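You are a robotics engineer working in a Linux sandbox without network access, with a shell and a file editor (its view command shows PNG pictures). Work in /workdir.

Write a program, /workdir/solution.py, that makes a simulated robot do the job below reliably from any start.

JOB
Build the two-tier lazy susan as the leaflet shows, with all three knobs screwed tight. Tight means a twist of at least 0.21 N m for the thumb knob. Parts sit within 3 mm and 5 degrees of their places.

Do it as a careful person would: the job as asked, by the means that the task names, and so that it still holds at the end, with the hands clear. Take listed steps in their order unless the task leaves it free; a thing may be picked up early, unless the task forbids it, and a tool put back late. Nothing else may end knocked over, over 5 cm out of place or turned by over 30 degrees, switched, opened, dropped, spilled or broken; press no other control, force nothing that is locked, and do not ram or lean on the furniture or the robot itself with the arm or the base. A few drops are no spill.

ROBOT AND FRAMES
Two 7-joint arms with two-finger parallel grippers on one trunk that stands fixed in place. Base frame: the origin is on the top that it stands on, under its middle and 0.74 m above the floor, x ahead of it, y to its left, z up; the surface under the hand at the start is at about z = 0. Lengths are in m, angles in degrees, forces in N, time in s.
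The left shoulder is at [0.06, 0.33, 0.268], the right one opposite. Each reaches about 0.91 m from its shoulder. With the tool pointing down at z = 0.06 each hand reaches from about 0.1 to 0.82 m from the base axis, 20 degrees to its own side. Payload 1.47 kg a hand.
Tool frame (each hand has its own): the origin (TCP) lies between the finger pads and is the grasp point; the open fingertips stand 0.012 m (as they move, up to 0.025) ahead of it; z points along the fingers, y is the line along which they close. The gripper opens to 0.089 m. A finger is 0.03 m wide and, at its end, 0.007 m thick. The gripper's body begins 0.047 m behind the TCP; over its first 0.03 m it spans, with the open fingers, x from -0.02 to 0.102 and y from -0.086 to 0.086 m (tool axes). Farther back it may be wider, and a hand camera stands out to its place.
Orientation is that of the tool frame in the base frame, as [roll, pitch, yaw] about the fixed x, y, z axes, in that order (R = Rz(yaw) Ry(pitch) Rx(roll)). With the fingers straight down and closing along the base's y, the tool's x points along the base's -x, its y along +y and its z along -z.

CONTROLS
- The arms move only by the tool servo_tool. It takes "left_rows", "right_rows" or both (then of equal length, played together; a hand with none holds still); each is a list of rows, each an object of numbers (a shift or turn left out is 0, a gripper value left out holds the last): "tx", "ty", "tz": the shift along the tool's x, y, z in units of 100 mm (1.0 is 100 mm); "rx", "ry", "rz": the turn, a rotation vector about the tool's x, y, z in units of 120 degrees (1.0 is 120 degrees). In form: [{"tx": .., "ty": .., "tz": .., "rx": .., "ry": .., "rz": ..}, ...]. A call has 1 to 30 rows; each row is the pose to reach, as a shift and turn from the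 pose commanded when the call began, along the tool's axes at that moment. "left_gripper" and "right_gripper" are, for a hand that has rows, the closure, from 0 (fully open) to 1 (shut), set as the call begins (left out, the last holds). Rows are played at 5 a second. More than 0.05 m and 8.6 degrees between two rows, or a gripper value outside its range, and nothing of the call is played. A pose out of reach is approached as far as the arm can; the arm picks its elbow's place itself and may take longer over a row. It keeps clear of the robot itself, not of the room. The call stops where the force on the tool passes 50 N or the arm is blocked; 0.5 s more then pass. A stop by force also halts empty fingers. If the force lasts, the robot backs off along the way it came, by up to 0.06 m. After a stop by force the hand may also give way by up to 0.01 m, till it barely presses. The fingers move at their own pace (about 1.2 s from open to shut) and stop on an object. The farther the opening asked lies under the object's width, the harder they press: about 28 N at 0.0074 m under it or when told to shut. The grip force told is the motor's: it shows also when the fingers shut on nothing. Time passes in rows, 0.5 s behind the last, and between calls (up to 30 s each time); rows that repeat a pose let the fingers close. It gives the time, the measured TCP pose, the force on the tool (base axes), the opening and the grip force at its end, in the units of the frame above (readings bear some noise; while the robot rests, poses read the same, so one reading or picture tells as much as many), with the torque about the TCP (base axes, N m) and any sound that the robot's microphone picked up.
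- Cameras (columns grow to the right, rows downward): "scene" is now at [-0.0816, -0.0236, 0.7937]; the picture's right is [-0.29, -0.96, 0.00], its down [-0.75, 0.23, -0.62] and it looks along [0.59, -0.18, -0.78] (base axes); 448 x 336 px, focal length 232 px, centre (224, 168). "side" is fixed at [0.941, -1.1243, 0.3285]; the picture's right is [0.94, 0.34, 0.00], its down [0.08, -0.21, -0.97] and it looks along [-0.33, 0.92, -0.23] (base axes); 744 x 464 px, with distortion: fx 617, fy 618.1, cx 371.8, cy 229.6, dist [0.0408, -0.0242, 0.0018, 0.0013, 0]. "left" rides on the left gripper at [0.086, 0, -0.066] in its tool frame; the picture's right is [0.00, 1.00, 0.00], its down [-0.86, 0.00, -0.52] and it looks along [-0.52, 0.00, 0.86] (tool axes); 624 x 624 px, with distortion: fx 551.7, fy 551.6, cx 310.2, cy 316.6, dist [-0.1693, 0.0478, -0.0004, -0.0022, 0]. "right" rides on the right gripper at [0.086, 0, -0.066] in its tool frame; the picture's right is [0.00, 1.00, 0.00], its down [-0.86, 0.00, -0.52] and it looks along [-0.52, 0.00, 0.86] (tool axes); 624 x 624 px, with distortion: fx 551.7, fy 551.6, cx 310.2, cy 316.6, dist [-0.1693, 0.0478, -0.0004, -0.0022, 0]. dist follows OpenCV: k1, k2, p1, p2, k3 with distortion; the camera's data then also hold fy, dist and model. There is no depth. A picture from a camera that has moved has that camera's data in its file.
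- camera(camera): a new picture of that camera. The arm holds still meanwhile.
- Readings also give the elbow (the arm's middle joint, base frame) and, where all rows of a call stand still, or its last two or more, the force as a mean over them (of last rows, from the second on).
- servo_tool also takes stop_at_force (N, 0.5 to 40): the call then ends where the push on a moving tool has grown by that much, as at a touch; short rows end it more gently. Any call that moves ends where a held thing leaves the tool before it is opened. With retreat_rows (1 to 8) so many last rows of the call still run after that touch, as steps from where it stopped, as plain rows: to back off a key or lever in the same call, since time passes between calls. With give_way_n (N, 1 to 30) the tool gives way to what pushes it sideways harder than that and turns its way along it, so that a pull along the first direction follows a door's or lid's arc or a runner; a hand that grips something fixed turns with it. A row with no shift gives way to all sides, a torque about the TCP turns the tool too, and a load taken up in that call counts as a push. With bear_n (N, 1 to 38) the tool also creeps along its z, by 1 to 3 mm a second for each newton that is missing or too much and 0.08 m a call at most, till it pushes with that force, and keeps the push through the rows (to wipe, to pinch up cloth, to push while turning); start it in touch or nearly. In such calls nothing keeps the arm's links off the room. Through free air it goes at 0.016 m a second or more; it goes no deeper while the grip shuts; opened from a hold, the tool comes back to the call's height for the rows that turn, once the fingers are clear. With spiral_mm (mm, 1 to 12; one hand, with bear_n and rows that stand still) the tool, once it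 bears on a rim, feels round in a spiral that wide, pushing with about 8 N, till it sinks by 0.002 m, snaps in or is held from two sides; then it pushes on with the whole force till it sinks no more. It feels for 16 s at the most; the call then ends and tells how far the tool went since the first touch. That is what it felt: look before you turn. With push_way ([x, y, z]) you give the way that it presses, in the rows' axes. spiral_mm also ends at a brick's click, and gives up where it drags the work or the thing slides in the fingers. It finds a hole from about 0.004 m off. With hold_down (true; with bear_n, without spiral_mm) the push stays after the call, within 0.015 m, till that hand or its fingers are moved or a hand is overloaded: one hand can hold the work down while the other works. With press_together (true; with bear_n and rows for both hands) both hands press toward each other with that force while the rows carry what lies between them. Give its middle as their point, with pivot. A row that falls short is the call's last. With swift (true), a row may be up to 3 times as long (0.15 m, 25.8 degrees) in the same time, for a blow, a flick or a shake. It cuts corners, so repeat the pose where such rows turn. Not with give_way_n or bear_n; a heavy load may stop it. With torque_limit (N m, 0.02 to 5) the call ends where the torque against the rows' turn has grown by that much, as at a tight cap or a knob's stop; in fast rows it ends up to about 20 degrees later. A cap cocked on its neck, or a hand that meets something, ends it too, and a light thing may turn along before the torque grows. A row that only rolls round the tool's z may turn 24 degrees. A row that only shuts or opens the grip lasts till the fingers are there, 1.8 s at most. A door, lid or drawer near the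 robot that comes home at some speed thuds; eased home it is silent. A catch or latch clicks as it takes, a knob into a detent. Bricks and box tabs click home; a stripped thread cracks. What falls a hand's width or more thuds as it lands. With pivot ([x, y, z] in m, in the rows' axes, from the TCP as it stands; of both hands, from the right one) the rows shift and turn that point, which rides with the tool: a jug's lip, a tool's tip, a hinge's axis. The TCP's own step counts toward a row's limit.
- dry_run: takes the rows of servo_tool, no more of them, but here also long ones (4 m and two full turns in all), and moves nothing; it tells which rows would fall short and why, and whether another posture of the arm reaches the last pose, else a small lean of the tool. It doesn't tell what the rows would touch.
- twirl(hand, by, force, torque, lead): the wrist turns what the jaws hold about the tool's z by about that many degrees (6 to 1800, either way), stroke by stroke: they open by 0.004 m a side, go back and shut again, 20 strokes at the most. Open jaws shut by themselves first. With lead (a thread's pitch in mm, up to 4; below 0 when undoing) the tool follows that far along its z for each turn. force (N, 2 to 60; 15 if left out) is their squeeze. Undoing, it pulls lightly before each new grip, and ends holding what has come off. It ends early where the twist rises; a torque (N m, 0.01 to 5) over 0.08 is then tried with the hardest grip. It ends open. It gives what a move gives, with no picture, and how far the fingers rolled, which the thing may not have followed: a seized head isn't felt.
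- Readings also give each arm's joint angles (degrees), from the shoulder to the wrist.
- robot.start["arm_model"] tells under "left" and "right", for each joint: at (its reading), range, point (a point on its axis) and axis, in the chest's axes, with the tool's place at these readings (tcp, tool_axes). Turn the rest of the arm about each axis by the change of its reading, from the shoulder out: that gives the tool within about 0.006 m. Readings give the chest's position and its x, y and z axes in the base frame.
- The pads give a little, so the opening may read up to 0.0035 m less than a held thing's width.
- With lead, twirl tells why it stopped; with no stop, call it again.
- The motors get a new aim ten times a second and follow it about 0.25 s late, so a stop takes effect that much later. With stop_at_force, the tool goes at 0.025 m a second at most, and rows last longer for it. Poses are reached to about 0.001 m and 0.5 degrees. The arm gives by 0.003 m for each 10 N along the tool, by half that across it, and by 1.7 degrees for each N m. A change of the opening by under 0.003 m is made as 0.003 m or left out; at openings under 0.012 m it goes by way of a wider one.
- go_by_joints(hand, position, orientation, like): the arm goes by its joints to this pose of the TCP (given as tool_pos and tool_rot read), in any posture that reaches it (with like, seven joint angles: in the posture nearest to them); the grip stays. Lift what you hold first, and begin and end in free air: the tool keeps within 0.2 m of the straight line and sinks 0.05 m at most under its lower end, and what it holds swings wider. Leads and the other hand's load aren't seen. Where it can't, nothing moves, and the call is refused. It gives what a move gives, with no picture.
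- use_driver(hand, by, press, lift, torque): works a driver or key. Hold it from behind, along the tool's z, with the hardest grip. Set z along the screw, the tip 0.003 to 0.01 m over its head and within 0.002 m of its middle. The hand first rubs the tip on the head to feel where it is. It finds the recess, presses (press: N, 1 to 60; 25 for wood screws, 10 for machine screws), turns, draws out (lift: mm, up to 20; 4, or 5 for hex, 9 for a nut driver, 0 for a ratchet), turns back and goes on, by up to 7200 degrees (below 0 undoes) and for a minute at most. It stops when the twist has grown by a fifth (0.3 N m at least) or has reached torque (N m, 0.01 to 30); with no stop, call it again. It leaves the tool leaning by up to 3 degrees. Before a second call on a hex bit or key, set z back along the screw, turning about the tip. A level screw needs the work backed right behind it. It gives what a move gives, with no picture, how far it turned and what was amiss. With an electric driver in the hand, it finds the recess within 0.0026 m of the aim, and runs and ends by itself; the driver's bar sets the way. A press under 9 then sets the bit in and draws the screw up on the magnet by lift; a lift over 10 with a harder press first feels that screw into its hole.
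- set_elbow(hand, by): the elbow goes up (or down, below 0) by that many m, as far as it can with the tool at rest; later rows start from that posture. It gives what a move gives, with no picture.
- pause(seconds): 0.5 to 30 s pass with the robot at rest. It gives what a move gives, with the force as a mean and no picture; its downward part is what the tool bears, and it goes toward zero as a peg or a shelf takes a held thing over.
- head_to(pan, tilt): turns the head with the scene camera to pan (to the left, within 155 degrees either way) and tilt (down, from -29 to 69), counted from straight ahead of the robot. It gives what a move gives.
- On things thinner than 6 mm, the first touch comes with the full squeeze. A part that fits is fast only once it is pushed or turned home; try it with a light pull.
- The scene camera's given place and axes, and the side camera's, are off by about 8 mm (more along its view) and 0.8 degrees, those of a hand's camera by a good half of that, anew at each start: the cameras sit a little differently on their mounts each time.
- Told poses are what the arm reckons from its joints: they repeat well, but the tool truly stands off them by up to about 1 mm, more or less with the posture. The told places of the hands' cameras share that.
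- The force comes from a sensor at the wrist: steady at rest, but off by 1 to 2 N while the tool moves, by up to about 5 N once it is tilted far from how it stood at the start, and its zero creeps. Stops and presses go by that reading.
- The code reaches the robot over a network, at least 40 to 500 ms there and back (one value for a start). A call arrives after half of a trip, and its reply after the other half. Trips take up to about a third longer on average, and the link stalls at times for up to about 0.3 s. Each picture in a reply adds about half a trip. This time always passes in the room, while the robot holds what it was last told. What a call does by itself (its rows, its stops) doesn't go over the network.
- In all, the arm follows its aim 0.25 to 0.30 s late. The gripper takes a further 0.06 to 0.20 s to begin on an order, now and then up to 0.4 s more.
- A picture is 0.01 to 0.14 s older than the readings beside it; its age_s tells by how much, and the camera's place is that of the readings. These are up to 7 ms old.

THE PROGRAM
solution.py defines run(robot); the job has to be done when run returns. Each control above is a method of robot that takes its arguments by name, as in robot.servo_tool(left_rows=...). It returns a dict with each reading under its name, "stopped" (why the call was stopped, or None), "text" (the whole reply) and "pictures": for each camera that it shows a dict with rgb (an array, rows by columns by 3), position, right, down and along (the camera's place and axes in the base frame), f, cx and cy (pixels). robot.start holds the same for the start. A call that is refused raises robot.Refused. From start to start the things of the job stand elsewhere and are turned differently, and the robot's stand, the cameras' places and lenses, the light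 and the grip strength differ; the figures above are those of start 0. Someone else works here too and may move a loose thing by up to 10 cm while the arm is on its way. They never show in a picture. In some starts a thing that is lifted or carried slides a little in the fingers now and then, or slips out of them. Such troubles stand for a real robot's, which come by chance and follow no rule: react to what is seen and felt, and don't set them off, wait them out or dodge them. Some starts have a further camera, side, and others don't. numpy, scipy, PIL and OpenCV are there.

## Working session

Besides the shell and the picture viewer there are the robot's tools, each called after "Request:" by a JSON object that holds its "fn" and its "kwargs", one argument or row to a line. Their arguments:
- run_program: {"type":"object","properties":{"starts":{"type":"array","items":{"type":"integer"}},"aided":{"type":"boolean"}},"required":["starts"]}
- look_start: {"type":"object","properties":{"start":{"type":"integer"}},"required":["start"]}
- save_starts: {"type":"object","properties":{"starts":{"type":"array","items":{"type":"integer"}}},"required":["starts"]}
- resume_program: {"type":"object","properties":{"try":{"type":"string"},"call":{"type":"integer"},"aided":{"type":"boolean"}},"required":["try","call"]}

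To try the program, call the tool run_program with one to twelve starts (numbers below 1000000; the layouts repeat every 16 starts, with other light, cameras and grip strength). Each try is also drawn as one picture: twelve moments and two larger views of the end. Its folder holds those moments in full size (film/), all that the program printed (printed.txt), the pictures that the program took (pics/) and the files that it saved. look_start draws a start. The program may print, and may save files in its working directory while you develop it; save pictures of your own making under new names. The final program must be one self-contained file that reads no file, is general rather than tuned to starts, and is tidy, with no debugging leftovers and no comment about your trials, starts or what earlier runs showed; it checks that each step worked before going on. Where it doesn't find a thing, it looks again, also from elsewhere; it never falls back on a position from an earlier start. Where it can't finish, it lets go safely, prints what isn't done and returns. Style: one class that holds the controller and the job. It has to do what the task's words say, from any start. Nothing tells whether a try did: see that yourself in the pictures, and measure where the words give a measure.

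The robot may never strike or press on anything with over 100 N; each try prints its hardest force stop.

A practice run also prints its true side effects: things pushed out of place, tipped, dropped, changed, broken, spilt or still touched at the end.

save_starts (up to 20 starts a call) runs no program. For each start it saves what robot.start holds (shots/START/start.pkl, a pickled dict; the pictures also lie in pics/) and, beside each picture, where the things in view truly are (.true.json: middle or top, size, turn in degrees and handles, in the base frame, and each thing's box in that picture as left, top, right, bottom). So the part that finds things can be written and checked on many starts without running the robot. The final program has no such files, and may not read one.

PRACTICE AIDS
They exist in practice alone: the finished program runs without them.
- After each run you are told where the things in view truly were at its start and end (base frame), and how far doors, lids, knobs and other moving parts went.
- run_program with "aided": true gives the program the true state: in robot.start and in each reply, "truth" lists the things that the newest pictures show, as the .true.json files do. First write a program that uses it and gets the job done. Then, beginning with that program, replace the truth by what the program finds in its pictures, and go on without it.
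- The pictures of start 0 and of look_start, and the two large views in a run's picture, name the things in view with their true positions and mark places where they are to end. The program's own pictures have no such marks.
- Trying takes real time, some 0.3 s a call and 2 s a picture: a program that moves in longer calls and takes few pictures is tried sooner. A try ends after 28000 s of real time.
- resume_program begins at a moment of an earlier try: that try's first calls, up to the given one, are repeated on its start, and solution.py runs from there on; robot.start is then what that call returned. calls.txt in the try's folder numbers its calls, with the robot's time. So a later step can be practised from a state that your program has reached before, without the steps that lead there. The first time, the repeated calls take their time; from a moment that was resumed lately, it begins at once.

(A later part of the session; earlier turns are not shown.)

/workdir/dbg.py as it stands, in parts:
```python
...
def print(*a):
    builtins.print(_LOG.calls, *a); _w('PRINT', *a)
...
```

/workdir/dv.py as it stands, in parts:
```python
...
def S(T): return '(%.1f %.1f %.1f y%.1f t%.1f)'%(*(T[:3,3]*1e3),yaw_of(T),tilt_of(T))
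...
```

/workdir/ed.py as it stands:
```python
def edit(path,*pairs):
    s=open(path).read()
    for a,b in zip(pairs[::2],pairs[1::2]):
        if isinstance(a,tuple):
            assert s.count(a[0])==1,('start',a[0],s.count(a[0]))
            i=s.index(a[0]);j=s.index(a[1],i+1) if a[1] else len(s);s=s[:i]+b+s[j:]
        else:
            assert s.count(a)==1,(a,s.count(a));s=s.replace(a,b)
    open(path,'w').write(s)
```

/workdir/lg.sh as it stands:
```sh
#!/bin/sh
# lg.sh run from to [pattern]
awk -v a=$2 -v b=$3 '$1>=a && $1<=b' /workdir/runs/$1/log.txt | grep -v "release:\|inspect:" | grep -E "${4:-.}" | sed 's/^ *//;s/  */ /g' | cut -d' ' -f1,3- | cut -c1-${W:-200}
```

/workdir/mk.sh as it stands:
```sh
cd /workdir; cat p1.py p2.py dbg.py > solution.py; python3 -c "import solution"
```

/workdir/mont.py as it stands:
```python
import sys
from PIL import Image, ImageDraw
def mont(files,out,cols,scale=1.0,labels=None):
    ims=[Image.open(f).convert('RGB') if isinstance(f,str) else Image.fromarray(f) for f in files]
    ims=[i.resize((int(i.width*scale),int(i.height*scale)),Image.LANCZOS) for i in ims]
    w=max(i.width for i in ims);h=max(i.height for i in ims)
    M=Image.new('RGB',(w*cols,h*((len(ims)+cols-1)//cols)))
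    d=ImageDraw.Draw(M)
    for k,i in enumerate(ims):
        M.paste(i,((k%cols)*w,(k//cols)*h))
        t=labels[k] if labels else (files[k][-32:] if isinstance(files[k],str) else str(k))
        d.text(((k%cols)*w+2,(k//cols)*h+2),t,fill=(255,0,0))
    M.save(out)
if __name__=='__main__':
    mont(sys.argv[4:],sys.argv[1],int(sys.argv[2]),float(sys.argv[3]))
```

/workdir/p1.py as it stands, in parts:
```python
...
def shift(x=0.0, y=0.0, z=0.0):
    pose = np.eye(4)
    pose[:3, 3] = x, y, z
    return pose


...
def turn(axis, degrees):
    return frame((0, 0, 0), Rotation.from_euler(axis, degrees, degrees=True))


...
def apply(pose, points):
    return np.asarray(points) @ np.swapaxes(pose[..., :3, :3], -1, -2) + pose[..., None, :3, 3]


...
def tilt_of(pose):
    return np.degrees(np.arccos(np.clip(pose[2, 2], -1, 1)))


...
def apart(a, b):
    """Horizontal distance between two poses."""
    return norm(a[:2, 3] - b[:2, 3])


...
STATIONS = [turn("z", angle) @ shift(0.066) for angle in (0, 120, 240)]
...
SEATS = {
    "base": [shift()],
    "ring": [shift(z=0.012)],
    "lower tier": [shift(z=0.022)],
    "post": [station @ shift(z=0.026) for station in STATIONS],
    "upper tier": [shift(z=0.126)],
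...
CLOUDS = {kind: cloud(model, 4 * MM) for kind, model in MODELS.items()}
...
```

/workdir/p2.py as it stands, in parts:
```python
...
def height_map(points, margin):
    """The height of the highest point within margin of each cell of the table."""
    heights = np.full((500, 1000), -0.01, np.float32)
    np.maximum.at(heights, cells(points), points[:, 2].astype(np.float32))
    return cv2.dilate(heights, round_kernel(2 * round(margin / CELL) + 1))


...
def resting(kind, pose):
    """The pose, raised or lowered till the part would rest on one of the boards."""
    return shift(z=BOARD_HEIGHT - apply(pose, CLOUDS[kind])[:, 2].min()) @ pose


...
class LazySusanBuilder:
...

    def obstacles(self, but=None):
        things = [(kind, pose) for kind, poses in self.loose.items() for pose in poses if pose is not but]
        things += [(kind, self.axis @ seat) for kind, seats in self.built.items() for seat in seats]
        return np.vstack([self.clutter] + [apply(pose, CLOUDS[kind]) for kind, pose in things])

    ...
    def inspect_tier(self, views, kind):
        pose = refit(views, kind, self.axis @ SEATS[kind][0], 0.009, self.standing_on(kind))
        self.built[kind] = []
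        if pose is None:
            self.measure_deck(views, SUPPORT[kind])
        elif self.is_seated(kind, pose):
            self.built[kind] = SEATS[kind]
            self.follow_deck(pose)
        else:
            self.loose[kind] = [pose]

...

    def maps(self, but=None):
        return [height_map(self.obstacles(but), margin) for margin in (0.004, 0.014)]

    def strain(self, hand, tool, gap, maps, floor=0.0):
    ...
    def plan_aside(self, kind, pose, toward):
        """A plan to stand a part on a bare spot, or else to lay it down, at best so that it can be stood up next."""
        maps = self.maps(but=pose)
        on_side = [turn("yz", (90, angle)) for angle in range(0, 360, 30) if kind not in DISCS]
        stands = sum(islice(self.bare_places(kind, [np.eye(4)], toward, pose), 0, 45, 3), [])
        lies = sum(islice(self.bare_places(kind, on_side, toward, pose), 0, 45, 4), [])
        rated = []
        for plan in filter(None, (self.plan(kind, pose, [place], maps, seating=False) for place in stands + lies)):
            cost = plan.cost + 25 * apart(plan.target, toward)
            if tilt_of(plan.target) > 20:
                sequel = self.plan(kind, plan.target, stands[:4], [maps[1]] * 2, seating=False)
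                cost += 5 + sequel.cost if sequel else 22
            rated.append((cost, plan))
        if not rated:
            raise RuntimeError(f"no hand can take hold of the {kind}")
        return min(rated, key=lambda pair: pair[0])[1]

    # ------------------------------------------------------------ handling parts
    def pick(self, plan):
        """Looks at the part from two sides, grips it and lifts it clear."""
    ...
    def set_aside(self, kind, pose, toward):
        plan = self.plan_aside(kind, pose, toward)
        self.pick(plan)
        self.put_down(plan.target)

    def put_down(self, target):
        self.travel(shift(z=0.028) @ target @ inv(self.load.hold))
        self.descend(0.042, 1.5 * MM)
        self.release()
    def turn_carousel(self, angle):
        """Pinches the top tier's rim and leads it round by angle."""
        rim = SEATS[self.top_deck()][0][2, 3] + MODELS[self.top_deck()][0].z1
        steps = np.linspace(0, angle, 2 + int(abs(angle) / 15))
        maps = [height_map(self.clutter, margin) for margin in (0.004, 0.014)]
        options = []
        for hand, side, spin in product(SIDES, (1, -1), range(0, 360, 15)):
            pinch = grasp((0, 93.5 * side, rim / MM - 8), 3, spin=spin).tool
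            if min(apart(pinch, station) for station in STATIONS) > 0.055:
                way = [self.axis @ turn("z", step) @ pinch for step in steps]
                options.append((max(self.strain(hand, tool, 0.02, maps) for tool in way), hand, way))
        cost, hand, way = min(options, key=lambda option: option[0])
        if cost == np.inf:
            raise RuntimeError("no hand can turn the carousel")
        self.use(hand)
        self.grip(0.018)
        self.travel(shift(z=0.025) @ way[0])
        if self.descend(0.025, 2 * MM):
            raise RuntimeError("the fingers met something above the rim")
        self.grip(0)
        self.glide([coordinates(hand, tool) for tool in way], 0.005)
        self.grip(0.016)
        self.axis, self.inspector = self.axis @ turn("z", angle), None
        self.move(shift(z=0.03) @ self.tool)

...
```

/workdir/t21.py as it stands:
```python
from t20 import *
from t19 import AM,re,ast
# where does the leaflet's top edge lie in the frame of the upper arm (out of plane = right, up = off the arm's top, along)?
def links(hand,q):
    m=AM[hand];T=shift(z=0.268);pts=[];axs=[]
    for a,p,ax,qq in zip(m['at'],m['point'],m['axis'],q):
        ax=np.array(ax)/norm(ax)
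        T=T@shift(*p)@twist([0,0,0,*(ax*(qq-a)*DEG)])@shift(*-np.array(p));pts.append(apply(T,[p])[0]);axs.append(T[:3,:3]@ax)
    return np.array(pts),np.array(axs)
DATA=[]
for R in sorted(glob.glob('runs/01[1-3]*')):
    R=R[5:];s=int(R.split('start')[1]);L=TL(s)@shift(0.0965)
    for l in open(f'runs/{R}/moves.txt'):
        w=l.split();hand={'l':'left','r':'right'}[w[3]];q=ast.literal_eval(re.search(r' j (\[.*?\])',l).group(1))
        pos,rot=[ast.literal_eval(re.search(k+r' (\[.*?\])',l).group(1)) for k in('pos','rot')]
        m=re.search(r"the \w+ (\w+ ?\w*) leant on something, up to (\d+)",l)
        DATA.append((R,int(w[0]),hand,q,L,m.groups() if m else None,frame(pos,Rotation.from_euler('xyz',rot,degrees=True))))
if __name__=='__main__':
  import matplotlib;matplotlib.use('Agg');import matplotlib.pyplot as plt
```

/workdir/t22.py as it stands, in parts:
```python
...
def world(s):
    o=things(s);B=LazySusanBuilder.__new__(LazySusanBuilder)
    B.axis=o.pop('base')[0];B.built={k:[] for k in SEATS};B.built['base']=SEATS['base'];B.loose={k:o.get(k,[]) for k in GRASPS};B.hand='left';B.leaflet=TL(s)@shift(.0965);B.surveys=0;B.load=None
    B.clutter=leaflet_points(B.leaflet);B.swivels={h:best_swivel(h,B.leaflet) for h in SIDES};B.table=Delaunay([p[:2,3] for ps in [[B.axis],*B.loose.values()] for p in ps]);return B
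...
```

```bash
cd /workdir && cat > t37.py <<'E'
# knob lying on the upper tier / post lying on the lower tier: can it be taken?
from t22 import *
import dv
dv.looks_bare=lambda *a:True
rng=np.random.default_rng(0)
for s in (0,1,2,9):
    out=[]
    for i in range(8):
        B=world(s);B.overview=[]
        for k in ('ring','lower tier','post','upper tier'): B.built[k]=SEATS[k];B.loose[k]=[]
        B.built['knob']=[SEATS['knob'][0]@shift(z=.006)]
        while True:
            p=B.axis@turn('z',rng.uniform(0,360))@shift(rng.choice([.03,.06,.073]))@turn('yz',(80,rng.uniform(0,360)))@shift(z=-.018)
            p=shift(z=.121)@resting('knob',p);q=apply(inv(B.axis)@p,CLOUDS['knob'])
            if norm(q[:,:2],axis=1).max()<.092 and min(norm(q[:,:2]-t[:2,3],axis=1).min() for t in STATIONS)>.012: break
        B.loose['knob']=[p]
        try: pl=B.plan_aside('knob',p,shift(.5,p[1,3]));out.append('r%.0f:%s t%.0f'%(apart(p@shift(z=.018),B.axis)*1e3,pl.hand[0],tilt_of(pl.target)))
        except RuntimeError: out.append('r%.0f:NONE %s'%(apart(p@shift(z=.018),B.axis)*1e3,S(p)))
    print(s,*out,sep='; ')
E
time python3 t37.py
```

```text
0; r30:NONE (513.4 -149.9 140.0 y47.7 t80.0); r60:r t90; r60:r t0; r73:l t90; r30:l t90; r30:l t90; r30:l t90; r30:l t0
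1; r30:l t90; r30:l t0; r30:l t0; r30:r t0; r30:l t0; r30:l t0; r73:l t90; r60:l t0
2; r73:l t90; r30:r t0; r30:l t90; r73:l t90; r60:r t90; r60:l t0; r73:r t90; r73:r t90
9; r73:r t90; r73:r t90; r30:r t0; r30:l t0; r30:NONE (514.9 -69.2 140.0 y-6.7 t80.0); r60:l t0; r30:r t90; r73:l t0
real	3m27.430s
user	3m30.314s
sys	0m0.132s
```

```bash
cd /workdir && python3 - <<'E'
from ed import edit
edit('p2.py','''        if not rated:
            raise RuntimeError(f"no hand can take hold of the {kind}")
        return min(rated, key=lambda pair: pair[0])[1]
''','''        return min(rated, key=lambda pair: pair[0], default=(0, None))[1]
''','''        plan = self.plan_aside(kind, pose, toward)
        self.pick(plan)
''','''        plan = self.plan_aside(kind, pose, toward)
        if plan is None:
            if self.built["lower tier"] and apart(pose, self.axis) < 0.09:
                self.turn_carousel(70)
            raise RuntimeError(f"no hand can take hold of the {kind}")
        self.pick(plan)
''','''    def obstacles(self, but=None):
        things = [(kind, pose) for kind, poses in self.loose.items() for pose in poses if pose is not but]
        things += [(kind, self.axis @ seat) for kind, seats in self.built.items() for seat in seats]
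''','''    def obstacles(self, but=None, assembly=True):
        things = [(kind, pose) for kind, poses in self.loose.items() for pose in poses if pose is not but]
        things += [(kind, self.axis @ seat) for kind, seats in self.built.items() for seat in seats if assembly]
''','''    def maps(self, but=None):
        return [height_map(self.obstacles(but), margin) for margin in (0.004, 0.014)]
''','''    def maps(self, but=None, assembly=True):
        return [height_map(self.obstacles(but, assembly), margin) for margin in (0.004, 0.014)]
''','''        maps = [height_map(self.clutter, margin) for margin in (0.004, 0.014)]
''','''        maps = self.maps(assembly=False)
''','''        if pose is None:
            raise RuntimeError(f"the {deck} isn't where it was")
''','''        if pose is None or tilt_of(pose) > 3:
            raise RuntimeError(f"the {deck} isn't where it was")
''')
E
sh mk.sh; cp p1.py p1_018.py; cp p2.py p2_018.py
```

```text
(no output)
```

Request:
{"fn": "run_program", "kwargs": {
  "starts": [17,18,19,26,29,32,35,36,37,38,39,42],
  "aided": true
}}

```text
start 17: the program ran to its end; ended at 1163 s after 520 calls; force stops 0; side effects: none; picture: runs/018_start17/film.png
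truly, at the start (base frame, m): lazy susan base middle [0.521, 0.246, 0.021], turned -25.0 degrees; ball ring middle [0.66, 0.425, 0.014], turned 90.0 degrees; lower tier middle [0.546, 0.012, 0.021], turned 169.0 degrees; square post middle [0.677, 0.031, 0.066], turned 89.0 degrees; square post middle [0.681, -0.034, 0.066], turned 89.0 degrees; square post middle [0.68, -0.099, 0.066], turned 89.0 degrees; upper tier middle [0.473, 0.552, 0.017], turned -91.0 degrees; thumb knob middle [0.703, 0.527, 0.024], turned -18.0 degrees; thumb knob middle [0.612, 0.65, 0.024], turned -14.0 degrees; thumb knob middle [0.689, 0.328, 0.015], turned -23.0 degrees; lazy susan leaflet middle [0.264, 0.109, 0.133], turned 100.0 degrees; upper tier board middle [0.575, 0.51, 0.005], turned 90.0 degrees; lower tier board middle [0.571, -0.078, 0.011], turned 89.0 degrees; small yellow t-shirt middle [0.352, 0.811, 0.032], its own corners (two of the hem, then the upper outer ends) [[0.431, 0.815, 0.001], [0.359, 0.807, 0.001], [0.303, 0.909, 0.001], [0.407, 0.734, 0.001]], the middle of its top edge [0.268, 0.834, 0.005], 21% lying open
truly, at the end (base frame, m): lazy susan base middle [0.521, 0.246, 0.021], turned -25.0 degrees; ball ring middle [0.521, 0.247, 0.017], turned 75.0 degrees; lower tier middle [0.521, 0.246, 0.034], turned 139.0 degrees; square post middle [0.585, 0.233, 0.083], turned 76.0 degrees; square post middle [0.5, 0.309, 0.083], turned 106.0 degrees; square post middle [0.477, 0.196, 0.083], turned 136.0 degrees; upper tier middle [0.522, 0.246, 0.134], turned -101.0 degrees; thumb knob middle [0.5, 0.309, 0.145], turned -123.0 degrees; thumb knob middle [0.477, 0.196, 0.145], turned -75.0 degrees; thumb knob middle [0.585, 0.233, 0.145], turned -53.0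 degrees; upper tier board middle [0.575, 0.51, 0.005], turned 90.0 degrees
520 The lazy susan is built.

start 18: the program ran to its end; ended at 1370 s after 644 calls; force stops 0; side effects: none; picture: runs/018_start18/film.png
truly, at the start (base frame, m): lazy susan base middle [0.53, -0.067, 0.021], turned -8.0 degrees; ball ring middle [0.67, 0.141, 0.014], turned 96.0 degrees; lower tier middle [0.547, -0.409, 0.021], turned 175.0 degrees; square post middle [0.715, -0.236, 0.066], turned 89.0 degrees; square post middle [0.719, -0.301, 0.066], turned 89.0 degrees; square post middle [0.717, -0.366, 0.066], turned 89.0 degrees; upper tier middle [0.529, 0.255, 0.017], turned 61.0 degrees; thumb knob middle [0.687, 0.263, 0.024], turned -84.0 degrees; thumb knob middle [0.694, 0.361, 0.024], turned 12.0 degrees; thumb knob middle [0.558, 0.077, 0.024], turned 164.0 degrees; upper tier board middle [0.577, 0.217, 0.005], turned 96.0 degrees; lazy susan leaflet middle [0.29, -0.193, 0.133], turned 82.0 degrees; small yellow t-shirt middle [0.352, 0.511, 0.032], its own corners (two of the hem, then the upper outer ends) [[0.431, 0.515, 0.001], [0.359, 0.507, 0.001], [0.303, 0.609, 0.001], [0.407, 0.434, 0.001]], the middle of its top edge [0.268, 0.534, 0.005], 21% lying open
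truly, at the end (base frame, m): lazy susan base middle [0.53, -0.067, 0.021], turned -8.0 degrees; ball ring middle [0.53, -0.067, 0.017], turned 69.0 degrees; lower tier middle [0.53, -0.067, 0.034], turned 170.0 degrees; square post middle [0.518, -0.132, 0.083], turned 77.0 degrees; square post middle [0.592, -0.045, 0.083], turned 108.0 degrees; square post middle [0.48, -0.024, 0.083], turned 137.0 degrees; upper tier middle [0.53, -0.068, 0.134], turned 50.0 degrees; thumb knob middle [0.592, -0.046, 0.145], turned -141.0 degrees; thumb knob middle [0.48, -0.024, 0.145], turned -50.0 degrees; thumb knob middle [0.519, -0.133, 0.145], turned -163.0 degrees; small yellow t-shirt middle [0.352, 0.511, 0.032], its own corners (two of the hem, then the upper outer ends) [[0.431, 0.515, 0.001], [0.359, 0.507, 0.001], [0.303, 0.609, 0.001], [0.407, 0.434, 0.001]], the middle of its top edge [0.268, 0.534, 0.005], 21% lying open; lower tier board middle [0.607, -0.344, 0.011], turned 89.0 degrees; upper tier board middle [0.577, 0.217, 0.005], turned 96.0 degrees
129 Setback: a move was cut short: stopped in row 9 (right hand): the held thing left the tool; the commanded pose is now the measured one
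354 Setback: no loose knob was seen
644 The lazy susan is built.

start 19: the program ran to its end; ended at 1120 s after 539 calls; force stops 0; side effects: none; picture: runs/018_start19/film.png
truly, at the start (base frame, m): lazy susan base middle [0.478, -0.058, 0.021], turned -89.0 degrees; ball ring middle [0.61, 0.175, 0.014], turned 90.0 degrees; lower tier middle [0.501, -0.387, 0.021], turned 156.0 degrees; square post middle [0.664, -0.216, 0.066], turned 86.0 degrees; square post middle [0.664, -0.281, 0.066], turned 86.0 degrees; square post middle [0.66, -0.346, 0.066], turned 86.0 degrees; upper tier middle [0.482, 0.303, 0.017], turned 55.0 degrees; thumb knob middle [0.64, 0.295, 0.024], turned -90.0 degrees; thumb knob middle [0.662, 0.393, 0.024], turned 149.0 degrees; thumb knob middle [0.627, 0.009, 0.015], turned 112.0 degrees; lazy susan leaflet middle [0.22, -0.074, 0.133], turned 93.0 degrees; upper tier board middle [0.525, 0.26, 0.005], turned 90.0 degrees; lower tier board middle [0.551, -0.319, 0.011], turned 86.0 degrees
truly, at the end (base frame, m): lazy susan base middle [0.478, -0.058, 0.021], turned -89.0 degrees; ball ring middle [0.478, -0.057, 0.017], turned 74.0 degrees; lower tier middle [0.478, -0.058, 0.034], turned -118.0 degrees; square post middle [0.476, 0.008, 0.083], turned 89.0 degrees; square post middle [0.536, -0.09, 0.083], turned 149.0 degrees; square post middle [0.422, -0.093, 0.083], turned 119.0 degrees; upper tier middle [0.478, -0.06, 0.134], turned 2.0 degrees; thumb knob middle [0.536, -0.09, 0.145], turned -152.0 degrees; thumb knob middle [0.422, -0.094, 0.145], turned 85.0 degrees; thumb knob middle [0.476, 0.007, 0.145], turned 34.0 degrees; lower tier board middle [0.551, -0.319, 0.011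], turned 86.0 degrees; small yellow t-shirt middle [0.302, 0.561, 0.032], its own corners (two of the hem, then the upper outer ends) [[0.381, 0.565, 0.001], [0.309, 0.557, 0.001], [0.253, 0.659, 0.001], [0.357, 0.484, 0.001]], the middle of its top edge [0.218, 0.584, 0.005], 21% lying open; upper tier board middle [0.525, 0.26, 0.005], turned 90.0 degrees
539 The lazy susan is built.

start 26: the program ran to its end; ended at 1294 s after 530 calls; force stops 0; side effects: none; picture: runs/018_start26/film.png
truly, at the start (base frame, m): lazy susan base middle [0.497, -0.088, 0.021], turned 178.0 degrees; ball ring middle [0.61, 0.075, 0.014], turned 90.0 degrees; lower tier middle [0.42, -0.476, 0.021], turned 75.0 degrees; square post middle [0.649, -0.323, 0.066], turned 86.0 degrees; square post middle [0.65, -0.388, 0.066], turned 86.0 degrees; square post middle [0.646, -0.453, 0.066], turned 86.0 degrees; upper tier middle [0.415, 0.207, 0.017], turned -2.0 degrees; thumb knob middle [0.64, 0.195, 0.024], turned -90.0 degrees; thumb knob middle [0.635, 0.26, 0.024], turned -90.0 degrees; thumb knob middle [0.613, -0.077, 0.015], turned -38.0 degrees; upper tier board middle [0.525, 0.16, 0.005], turned 90.0 degrees; lazy susan leaflet middle [0.254, -0.132, 0.133], turned 91.0 degrees; lower tier board middle [0.537, -0.426, 0.011], turned 86.0 degrees
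truly, at the end (base frame, m): lazy susan base middle [0.497, -0.088, 0.021], turned 178.0 degrees; ball ring middle [0.497, -0.089, 0.017], turned 135.0 degrees; lower tier middle [0.497, -0.089, 0.034], turned 135.0 degrees; square post middle [0.48, -0.025, 0.083], turned 102.0 degrees; square post middle [0.451, -0.136, 0.083], turned 133.0 degrees; square post middle [0.561, -0.106, 0.083], turned 73.0 degrees; upper tier middle [0.498, -0.09, 0.134], turned 15.0 degrees; thumb knob middle [0.561, -0.106, 0.145], turned -140.0 degrees; thumb knob middle [0.451, -0.136, 0.145], turned -153.0 degrees; thumb knob middle [0.48, -0.025, 0.145], turned 16.0 degrees; lower tier board middle [0.537, -0.426, 0.011], turned 86.0 degrees; small yellow t-shirt middle [0.302, 0.461, 0.032], its own corners (two of the hem, then the upper outer ends) [[0.381, 0.465, 0.001], [0.309, 0.457, 0.001], [0.253, 0.559, 0.001], [0.357, 0.384, 0.001]], the middle of its top edge [0.218, 0.484, 0.005], 21% lying open
530 The lazy susan is built.

start 29: the program ran to its end; ended at 1611 s after 693 calls; force stops 1, the hardest at 63 N; side effects: none; picture: runs/018_start29/film.png
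truly, at the start (base frame, m): lazy susan base middle [0.493, -0.019, 0.021], turned -60.0 degrees; ball ring middle [0.61, 0.175, 0.014], turned 90.0 degrees; lower tier middle [0.419, -0.388, 0.021], turned -62.0 degrees; square post middle [0.63, -0.21, 0.066], turned 90.0 degrees; square post middle [0.635, -0.275, 0.066], turned 90.0 degrees; square post middle [0.635, -0.34, 0.066], turned 90.0 degrees; upper tier middle [0.482, 0.303, 0.017], turned 55.0 degrees; thumb knob middle [0.662, 0.292, 0.024], turned -128.0 degrees; thumb knob middle [0.717, 0.391, 0.015], turned -167.0 degrees; thumb knob middle [0.495, 0.148, 0.024], turned -90.0 degrees; lazy susan leaflet middle [0.223, -0.002, 0.133], turned 87.0 degrees; upper tier board middle [0.525, 0.26, 0.005], turned 90.0 degrees
truly, at the end (base frame, m): lazy susan base middle [0.493, -0.019, 0.021], turned -60.0 degrees; ball ring middle [0.492, -0.02, 0.017], turned 52.0 degrees; lower tier middle [0.589, 0.029, 0.025], turned -108.0 degrees; square post middle [0.547, -0.008, 0.083], turned 41.0 degrees; square post middle [0.57, 0.119, 0.061], turned 144.0 degrees; square post middle [0.658, 0.012, 0.067], turned -19.0 degrees; upper tier middle [0.603, 0.042, 0.12], turned -109.0 degrees; thumb knob middle [0.642, 0.111, 0.112], turned -104.0 degrees; thumb knob middle [0.613, 0.114, 0.116], turned -79.0 degrees; thumb knob middle [0.664, 0.089, 0.115], turned 166.0 degrees; lower tier board middle [0.525, -0.32, 0.011], turned 90.0 degrees; small yellow t-shirt middle [0.302, 0.561, 0.032], its own corners (two of the hem, then the upper outer ends) [[0.381, 0.565, 0.001], [0.309, 0.557, 0.001], [0.253, 0.659, 0.001], [0.357, 0.484, 0.001]], the middle of its top edge [0.218, 0.584, 0.005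], 21% lying open; upper tier board middle [0.528, 0.275, 0.005], turned 91.0 degrees
79 Setback: a move was cut short: stopped in row 5 (left hand): the held thing left the tool; the commanded pose is now the measured one
394 Setback: the upper tier isn't where it was
471 Setback: the knob isn't where it was
507 Setback: the knob isn't where it was
555 Setback: the upper tier isn't where it was
590 Setback: the upper tier isn't where it was
623 Setback: the upper tier isn't where it was
656 Setback: the upper tier isn't where it was
689 Setback: the upper tier isn't where it was
693 Not done: fit each knob; tighten knob 1; tighten knob 2; tighten knob 3; check the knobs

start 32: the program ran to its end; ended at 1592 s after 709 calls; force stops 0; side effects: none; picture: runs/018_start32/film.png
truly, at the start (base frame, m): lazy susan base middle [0.538, -0.164, 0.021], turned 109.0 degrees; ball ring middle [0.66, 0.025, 0.014], turned 90.0 degrees; lower tier middle [0.464, -0.532, 0.021], turned -66.0 degrees; square post middle [0.683, -0.347, 0.066], turned 91.0 degrees; square post middle [0.688, -0.412, 0.066], turned 91.0 degrees; square post middle [0.689, -0.477, 0.066], turned 91.0 degrees; upper tier middle [0.484, 0.203, 0.017], turned -91.0 degrees; thumb knob middle [0.66, 0.177, 0.024], turned 6.0 degrees; thumb knob middle [0.717, 0.217, 0.024], turned -18.0 degrees; thumb knob middle [0.488, 0.007, 0.024], turned 93.0 degrees; upper tier board middle [0.575, 0.11, 0.005], turned 90.0 degrees; lazy susan leaflet middle [0.256, -0.152, 0.133], turned 83.0 degrees; small yellow t-shirt middle [0.352, 0.411, 0.032], its own corners (two of the hem, then the upper outer ends) [[0.431, 0.415, 0.001], [0.359, 0.407, 0.001], [0.303, 0.509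, 0.001], [0.407, 0.334, 0.001]], the middle of its top edge [0.268, 0.434, 0.005], 21% lying open
truly, at the end (base frame, m): lazy susan base middle [0.538, -0.164, 0.021], turned 109.0 degrees; ball ring middle [0.538, -0.164, 0.017], turned 75.0 degrees; lower tier middle [0.538, -0.164, 0.034], turned 13.0 degrees; square post middle [0.523, -0.1, 0.084], turned 101.0 degrees; square post middle [0.489, -0.21, 0.083], turned 130.0 degrees; square post middle [0.601, -0.184, 0.083], turned 71.0 degrees; upper tier middle [0.538, -0.166, 0.134], turned -107.0 degrees; thumb knob middle [0.523, -0.1, 0.145], turned -48.0 degrees; thumb knob middle [0.489, -0.21, 0.145], turned -163.0 degrees; thumb knob middle [0.601, -0.184, 0.145], turned -16.0 degrees; lower tier board middle [0.579, -0.458, 0.011], turned 91.0 degrees; small yellow t-shirt middle [0.352, 0.411, 0.032], its own corners (two of the hem, then the upper outer ends) [[0.431, 0.415, 0.001], [0.359, 0.407, 0.001], [0.303, 0.509, 0.001], [0.407, 0.334, 0.001]], the middle of its top edge [0.268, 0.434, 0.005], 21% lying open
151 Setback: the post isn't where it was
189 Setback: the post isn't where it was
227 Setback: the post isn't where it was
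291 Setback: the post isn't where it was
709 The lazy susan is built.

start 35: the program ran to its end; ended at 1297 s after 586 calls; force stops 0; side effects: none; picture: runs/018_start35/film.png
truly, at the start (base frame, m): lazy susan base middle [0.478, -0.058, 0.021], turned -89.0 degrees; ball ring middle [0.61, 0.175, 0.014], turned 90.0 degrees; lower tier middle [0.501, -0.387, 0.021], turned 156.0 degrees; square post middle [0.664, -0.216, 0.066], turned 86.0 degrees; square post middle [0.664, -0.281, 0.066], turned 86.0 degrees; square post middle [0.66, -0.346, 0.066], turned 86.0 degrees; upper tier middle [0.482, 0.303, 0.017], turned 55.0 degrees; thumb knob middle [0.64, 0.295, 0.024], turned -90.0 degrees; thumb knob middle [0.662, 0.393, 0.024], turned 149.0 degrees; thumb knob middle [0.627, 0.009, 0.015], turned 112.0 degrees; upper tier board middle [0.525, 0.26, 0.005], turned 90.0 degrees; lazy susan leaflet middle [0.22, -0.074, 0.133], turned 93.0 degrees
truly, at the end (base frame, m): lazy susan base middle [0.478, -0.058, 0.021], turned -89.0 degrees; ball ring middle [0.478, -0.059, 0.017], turned 60.0 degrees; lower tier middle [0.478, -0.058, 0.034], turned 171.0 degrees; square post middle [0.467, -0.124, 0.083], turned 78.0 degrees; square post middle [0.427, -0.016, 0.084], turned 138.0 degrees; square post middle [0.54, -0.035, 0.083], turned 109.0 degrees; upper tier middle [0.479, -0.059, 0.134], turned 51.0 degrees; thumb knob middle [0.54, -0.035, 0.145], turned -149.0 degrees; thumb knob middle [0.468, -0.124, 0.145], turned 77.0 degrees; thumb knob middle [0.427, -0.017, 0.146], turned 19.0 degrees; lower tier board middle [0.551, -0.32, 0.011], turned 86.0 degrees; small yellow t-shirt middle [0.302, 0.561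, 0.032], its own corners (two of the hem, then the upper outer ends) [[0.381, 0.565, 0.001], [0.309, 0.557, 0.001], [0.253, 0.659, 0.001], [0.357, 0.484, 0.001]], the middle of its top edge [0.218, 0.584, 0.005], 21% lying open; upper tier board middle [0.525, 0.26, 0.005], turned 90.0 degrees
586 The lazy susan is built.

start 36: the program ran to its end; ended at 1441 s after 667 calls; force stops 0; side effects: none; picture: runs/018_start36/film.png
truly, at the start (base frame, m): lazy susan base middle [0.552, -0.053, 0.021], turned -68.0 degrees; ball ring middle [0.624, 0.19, 0.014], turned 94.0 degrees; lower tier middle [0.517, -0.391, 0.021], turned -169.0 degrees; square post middle [0.624, -0.22, 0.066], turned 97.0 degrees; square post middle [0.636, -0.284, 0.066], turned 97.0 degrees; square post middle [0.643, -0.349, 0.066], turned 97.0 degrees; upper tier middle [0.487, 0.309, 0.017], turned 59.0 degrees; thumb knob middle [0.645, 0.312, 0.024], turned -86.0 degrees; thumb knob middle [0.636, 0.376, 0.024], turned -86.0 degrees; thumb knob middle [0.621, 0.083, 0.015], turned 171.0 degrees; lazy susan leaflet middle [0.225, -0.054, 0.133], turned 94.0 degrees; lower tier board middle [0.532, -0.341, 0.011], turned 97.0 degrees; upper tier board middle [0.533, 0.269, 0.005], turned 94.0 degrees
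truly, at the end (base frame, m): lazy susan base middle [0.552, -0.053, 0.021], turned -68.0 degrees; ball ring middle [0.552, -0.053, 0.017], turned 64.0 degrees; lower tier middle [0.552, -0.053, 0.034], turned -105.0 degrees; square post middle [0.506, -0.1, 0.083], turned 132.0 degrees; square post middle [0.536, 0.01, 0.083], turned 102.0 degrees; square post middle [0.616, -0.071, 0.083], turned 73.0 degrees; upper tier middle [0.552, -0.054, 0.134], turned 14.0 degrees; thumb knob middle [0.506, -0.1, 0.145], turned -150.0 degrees; thumb knob middle [0.536, 0.01, 0.145], turned -132.0 degrees; thumb knob middle [0.616, -0.071, 0.145], turned -179.0 degrees; lower tier board middle [0.532, -0.341, 0.011], turned 97.0 degrees; small yellow t-shirt middle [0.302, 0.561, 0.032], its own corners (two of the hem, then the upper outer ends) [[0.381, 0.565, 0.001], [0.309, 0.557, 0.001], [0.253, 0.659, 0.001], [0.357, 0.484, 0.001]], the middle of its top edge [0.218, 0.584, 0.005], 21% lying open; upper tier board middle [0.533, 0.269, 0.005], turned 94.0 degrees
125 Setback: the post isn't where it was
190 Setback: the post isn't where it was
233 Setback: the post isn't where it was
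298 Setback: the post isn't where it was
667 The lazy susan is built.

start 37: the program ran to its end; ended at 1192 s after 544 calls; force stops 0; side effects: none; picture: runs/018_start37/film.png
truly, at the start (base frame, m): lazy susan base middle [0.624, -0.041, 0.021], turned -81.0 degrees; ball ring middle [0.647, 0.14, 0.014], turned 93.0 degrees; lower tier middle [0.545, -0.404, 0.021], turned -157.0 degrees; square post middle [0.694, -0.216, 0.066], turned 92.0 degrees; square post middle [0.701, -0.28, 0.066], turned 92.0 degrees; square post middle [0.703, -0.345, 0.066], turned 92.0 degrees; upper tier middle [0.512, 0.26, 0.017], turned 58.0 degrees; thumb knob middle [0.689, 0.275, 0.024], turned 166.0 degrees; thumb knob middle [0.689, 0.335, 0.024], turned 120.0 degrees; thumb knob middle [0.477, 0.096, 0.024], turned -92.0 degrees; lazy susan leaflet middle [0.258, -0.118, 0.133], turned 90.0 degrees; upper tier board middle [0.557, 0.22, 0.005], turned 93.0 degrees; lower tier board middle [0.593, -0.329, 0.011], turned 92.0 degrees
truly, at the end (base frame, m): lazy susan base middle [0.624, -0.041, 0.021], turned -81.0 degrees; ball ring middle [0.625, -0.041, 0.017], turned 79.0 degrees; lower tier middle [0.624, -0.041, 0.034], turned -66.0 degrees; square post middle [0.685, -0.015, 0.083], turned 111.0 degrees; square post middle [0.617, -0.107, 0.083], turned 82.0 degrees; square post middle [0.571, -0.003, 0.083], turned 141.0 degrees; upper tier middle [0.625, -0.043, 0.134], turned 54.0 degrees; thumb knob middle [0.685, -0.015, 0.145], turned 126.0 degrees; thumb knob middle [0.571, -0.003, 0.145], turned 50.0 degrees; thumb knob middle [0.617, -0.107, 0.145], turned -133.0 degrees; small yellow t-shirt middle [0.352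, 0.511, 0.032], its own corners (two of the hem, then the upper outer ends) [[0.431, 0.515, 0.001], [0.359, 0.507, 0.001], [0.303, 0.609, 0.001], [0.407, 0.434, 0.001]], the middle of its top edge [0.268, 0.534, 0.005], 21% lying open; lower tier board middle [0.593, -0.329, 0.011], turned 92.0 degrees; upper tier board middle [0.557, 0.22, 0.005], turned 93.0 degrees
544 The lazy susan is built.

start 38: the program ran to its end; ended at 951 s after 426 calls; force stops 0; side effects: none; picture: runs/018_start38/film.png
truly, at the start (base frame, m): lazy susan base middle [0.567, 0.082, 0.021], turned -76.0 degrees; ball ring middle [0.624, 0.285, 0.014], turned 90.0 degrees; lower tier middle [0.516, -0.234, 0.021], turned 109.0 degrees; square post middle [0.667, -0.108, 0.066], turned 89.0 degrees; square post middle [0.67, -0.173, 0.066], turned 89.0 degrees; square post middle [0.668, -0.238, 0.066], turned 89.0 degrees; upper tier middle [0.495, 0.412, 0.017], turned 55.0 degrees; thumb knob middle [0.653, 0.405, 0.024], turned -90.0 degrees; thumb knob middle [0.679, 0.47, 0.024], turned 1.0 degrees; thumb knob middle [0.424, 0.246, 0.024], turned -172.0 degrees; lower tier board middle [0.559, -0.215, 0.011], turned 89.0 degrees; upper tier board middle [0.538, 0.37, 0.005], turned 90.0 degrees; lazy susan leaflet middle [0.216, -0.003, 0.133], turned 72.0 degrees
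truly, at the end (base frame, m): lazy susan base middle [0.567, 0.082, 0.021], turned -76.0 degrees; ball ring middle [0.567, 0.083, 0.017], turned 74.0 degrees; lower tier middle [0.567, 0.081, 0.034], turned 105.0 degrees; square post middle [0.503, 0.064, 0.083], turned 105.0 degrees; square post middle [0.522, -0.036, 0.006], turned 71.0 degrees; square post middle [0.614, 0.035, 0.083], turned 135.0 degrees; upper tier middle [0.495, 0.412, 0.017], turned 55.0 degrees; thumb knob middle [0.653, 0.405, 0.024], turned -90.0 degrees; thumb knob middle [0.679, 0.47, 0.024], turned 1.0 degrees; thumb knob middle [0.424, 0.246, 0.024], turned -172.0 degrees; upper tier board middle [0.538, 0.37, 0.005], turned 90.0 degrees; small yellow t-shirt middle [0.302, 0.661, 0.032], its own corners (two of the hem, then the upper outer ends) [[0.381, 0.665, 0.001], [0.309, 0.657, 0.001], [0.253, 0.759, 0.001], [0.357, 0.584, 0.001]], the middle of its top edge [0.218, 0.684, 0.005], 21% lying open; lower tier board middle [0.559, -0.215, 0.011], turned 89.0 degrees
156 Setback: a move was cut short: stopped in row 13 (right hand): the held thing left the tool; the commanded pose is now the measured one
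226 Setback: the fingers met something above the post
259 Setback: no hand can take hold of the post
292 Setback: no hand can take hold of the post
323 Setback: no hand can take hold of the post
358 Setback: no hand can take hold of the post
389 Setback: no hand can take hold of the post
422 Setback: no hand can take hold of the post
426 Not done: fit each post; fit each upper tier; fit each knob; tighten knob 1; tighten knob 2; tighten knob 3; check the knobs

start 39: the program ran to its end; ended at 1636 s after 695 calls; force stops 0; side effects: none; picture: runs/018_start39/film.png
truly, at the start (base frame, m): lazy susan base middle [0.415, -0.045, 0.021], turned 101.0 degrees; ball ring middle [0.566, 0.172, 0.014], turned 89.0 degrees; lower tier middle [0.382, -0.356, 0.021], turned -93.0 degrees; square post middle [0.584, -0.203, 0.066], turned 91.0 degrees; square post middle [0.59, -0.268, 0.066], turned 91.0 degrees; square post middle [0.591, -0.333, 0.066], turned 91.0 degrees; upper tier middle [0.441, 0.303, 0.017], turned 54.0 degrees; thumb knob middle [0.599, 0.292, 0.024], turned -91.0 degrees; thumb knob middle [0.667, 0.363, 0.015], turned -107.0 degrees; thumb knob middle [0.537, 0.071, 0.015], turned -145.0 degrees; lower tier board middle [0.481, -0.315, 0.011], turned 91.0 degrees; upper tier board middle [0.483, 0.259, 0.005], turned 89.0 degrees; lazy susan leaflet middle [0.182, -0.003, 0.133], turned 96.0 degrees
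truly, at the end (base frame, m): lazy susan base middle [0.415, -0.045, 0.021], turned 101.0 degrees; ball ring middle [0.414, -0.045, 0.017], turned 58.0 degrees; lower tier middle [0.415, -0.045, 0.034], turned -47.0 degrees; square post middle [0.352, -0.026, 0.083], turned 161.0 degrees; square post middle [0.463, 0.0, 0.083], turned 131.0 degrees; square post middle [0.431, -0.11, 0.083], turned 101.0 degrees; upper tier middle [0.416, -0.045, 0.134], turned -46.0 degrees; thumb knob middle [0.431, -0.11, 0.145], turned -158.0 degrees; thumb knob middle [0.352, -0.026, 0.145], turned -77.0 degrees; thumb knob middle [0.463, 0.0, 0.145], turned 148.0 degrees; lower tier board middle [0.481, -0.315, 0.011], turned 91.0 degrees; upper tier board middle [0.483, 0.259, 0.005], turned 89.0 degrees; small yellow t-shirt middle [0.252, 0.561, 0.032], its own corners (two of the hem, then the upper outer ends) [[0.331, 0.565, 0.001], [0.259, 0.557, 0.001], [0.203, 0.659, 0.001], [0.307, 0.484, 0.001]], the middle of its top edge [0.168, 0.584, 0.005], 21% lying open
153 Setback: the post isn't where it was
196 Setback: the post isn't where it was
241 Setback: the post isn't where it was
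447 EXTRA {'the right upper arm leant on something, up to 9 N': ''}
448 EXTRA {'the right upper arm leant on something, up to 7 N': ''}
450 EXTRA {'the right upper arm leant on something, up to 9 N': ''}
695 The lazy susan is built.

start 42: the program ran to its end; ended at 1246 s after 569 calls; force stops 0; side effects: none; picture: runs/018_start42/film.png
truly, at the start (base frame, m): lazy susan base middle [0.497, -0.088, 0.021], turned 178.0 degrees; ball ring middle [0.61, 0.075, 0.014], turned 90.0 degrees; lower tier middle [0.42, -0.476, 0.021], turned 75.0 degrees; square post middle [0.649, -0.323, 0.066], turned 86.0 degrees; square post middle [0.65, -0.388, 0.066], turned 86.0 degrees; square post middle [0.646, -0.453, 0.066], turned 86.0 degrees; upper tier middle [0.415, 0.207, 0.017], turned -2.0 degrees; thumb knob middle [0.64, 0.195, 0.024], turned -90.0 degrees; thumb knob middle [0.635, 0.26, 0.024], turned -90.0 degrees; thumb knob middle [0.613, -0.077, 0.015], turned -38.0 degrees; lower tier board middle [0.537, -0.426, 0.011], turned 86.0 degrees; small yellow t-shirt middle [0.302, 0.461, 0.032], its own corners (two of the hem, then the upper outer ends) [[0.381, 0.465, 0.001], [0.309, 0.457, 0.001], [0.253, 0.559, 0.001], [0.357, 0.384, 0.001]], the middle of its top edge [0.218, 0.484, 0.005], 21% lying open; lazy susan leaflet middle [0.254, -0.132, 0.133], turned 91.0 degrees
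truly, at the end (base frame, m): lazy susan base middle [0.497, -0.088, 0.021], turned 178.0 degrees; ball ring middle [0.497, -0.088, 0.017], turned 91.0 degrees; lower tier middle [0.497, -0.088, 0.034], turned 113.0 degrees; square post middle [0.55, -0.128, 0.083], turned 141.0 degrees; square post middle [0.436, -0.115, 0.083], turned 111.0 degrees; square post middle [0.505, -0.023, 0.084], turned 170.0 degrees; upper tier middle [0.496, -0.09, 0.134], turned -7.0 degrees; thumb knob middle [0.505, -0.024, 0.146], turned -134.0 degrees; thumb knob middle [0.55, -0.129, 0.145], turned -149.0 degrees; thumb knob middle [0.436, -0.115, 0.145], turned -30.0 degrees; lower tier board middle [0.545, -0.424, 0.011], turned 86.0 degrees; small yellow t-shirt middle [0.302, 0.461, 0.032], its own corners (two of the hem, then the upper outer ends) [[0.381, 0.465, 0.001], [0.309, 0.457, 0.001], [0.253, 0.559, 0.001], [0.357, 0.384, 0.001]], the middle of its top edge [0.218, 0.484, 0.005], 21% lying open
569 The lazy susan is built.
```

```bash
cd /workdir
W=220 ./lg.sh 018_start29 310 400 | grep -v "refit \[v[0-9]*\] " | tail -22; grep -n "50 N\|force on the tool pass\|passed" runs/018_start29/moves.txt | cut -c1-300
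```

```text
350 set_aside: knob (502.5 317.6 23.9 y-29.6 t89.9) (500.0 317.6 0.0 y0.0 t0.0)
350 pick: Plan[8.6 left knob at (502.5 317.6 23.9 y-29.6 t89.9) tool (518.9 346.2 42.2 y-119.3 t128.1) -> (510.0 330.0 9.0 y75.0 t0.0) tool (528.3 330.0 42.0 y-0.0 t142.0)]
359 refit [v357 v359] knob (503.6 319.8 25.0 y-28.4 t93.4) => (503.8 319.5 25.7 y-28.5 t94.8) T<511.0 332.0 3.0 y-28.0 t94> 
365 put_down: (510.0 330.0 9.0 y75.0 t0.0)
369 pick: Plan[0.0 left knob at (510.3 329.9 10.4 y74.7 t0.2) tool (510.2 329.9 44.2 y-0.3 t179.8) -> (441.1 -59.7 137.5 y23.0 t0.0) tool (441.1 -59.7 171.3 y-52.0 t180.0)]
374 refit [v372 v374] knob (507.7 331.1 11.2 y74.7 t0.2) => (507.6 330.8 9.8 y74.7 t0.2) T<508.0 330.0 9.0 y63.0 t0> 
380 seat_load: (441.1 -59.7 137.5 y23.0 t0.0)
382 held_pose [v382] knob (0.0 0.1 34.4 y-74.9 t179.9) => (0.0 0.1 34.4 y-74.9 t179.9) world (441.2 -59.7 175.4 y22.9 t0.2)T<441.0 -60.0 172.0 y11.0 t2> 
382 sight_seat v382 => (-0.1 -2.1 0.0 y0.3 t0.0) 
384 held_pose [v382 v384] knob (0.0 0.1 34.4 y-74.9 t179.9) => (0.0 0.1 34.4 y-74.9 t179.9) world (441.1 -59.4 148.2 y22.9 t0.2)T<441.0 -59.0 145.0 y11.0 t2> 
384 sight_seat v384 => (-0.0 1.2 0.0 y-0.1 t0.0) 
386 lower_load (441.2 -59.4 137.5 y23.1 t0.0) 0.009 => False 
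388 held_pose [v384 v388] knob (0.0 0.1 34.4 y-74.9 t179.9) => (0.0 0.1 34.4 y-74.9 t179.9) world (441.8 -59.0 146.7 y23.0 t0.4)T<442.0 -59.0 143.0 y11.0 t1> 
388 sight_seat v388 => (0.3 -4.9 0.0 y0.5 t0.0) 
390 lower_load (442.0 -60.2 137.5 y23.6 t0.0) 0.009 => False 
392 held_pose [v388 v392] knob (0.0 0.1 34.4 y-74.9 t179.9) => (0.0 0.1 34.4 y-74.9 t179.9) world (441.1 -59.4 145.9 y23.5 t0.1)T<441.0 -60.0 142.0 y12.0 t1> 
392 sight_seat v392 => (0.1 -8.5 0.0 y0.9 t0.0) 
394 held_pose [v392 v394] knob (0.0 0.1 34.4 y-74.9 t179.9) => (0.0 0.1 34.4 y-74.9 t179.9) world (443.1 -61.5 148.3 y24.5 t0.3)T<443.0 -62.0 145.0 y13.0 t1> 
394 PRINT Setback: the upper tier isn't where it was
394 let_go:
394 put_down: (510.0 330.0 9.0 y74.7 t0.2)
400 survey:
388: 556 1337.5 servo l n16  pos [0.5874, 0.1426, 0.1437] rot [179.3, -3.6, -39.9] F [-0.8, -2.4, 0.7] M [-0.02, 0.07, 0.01] gap 0.0281 gf 27.1 j [24, 20, -6, 106, 5, 51, -24] stopped in row 14 (left hand): the force on the tool passed its limit at 63 N (the readings are from after the stop); the co
```

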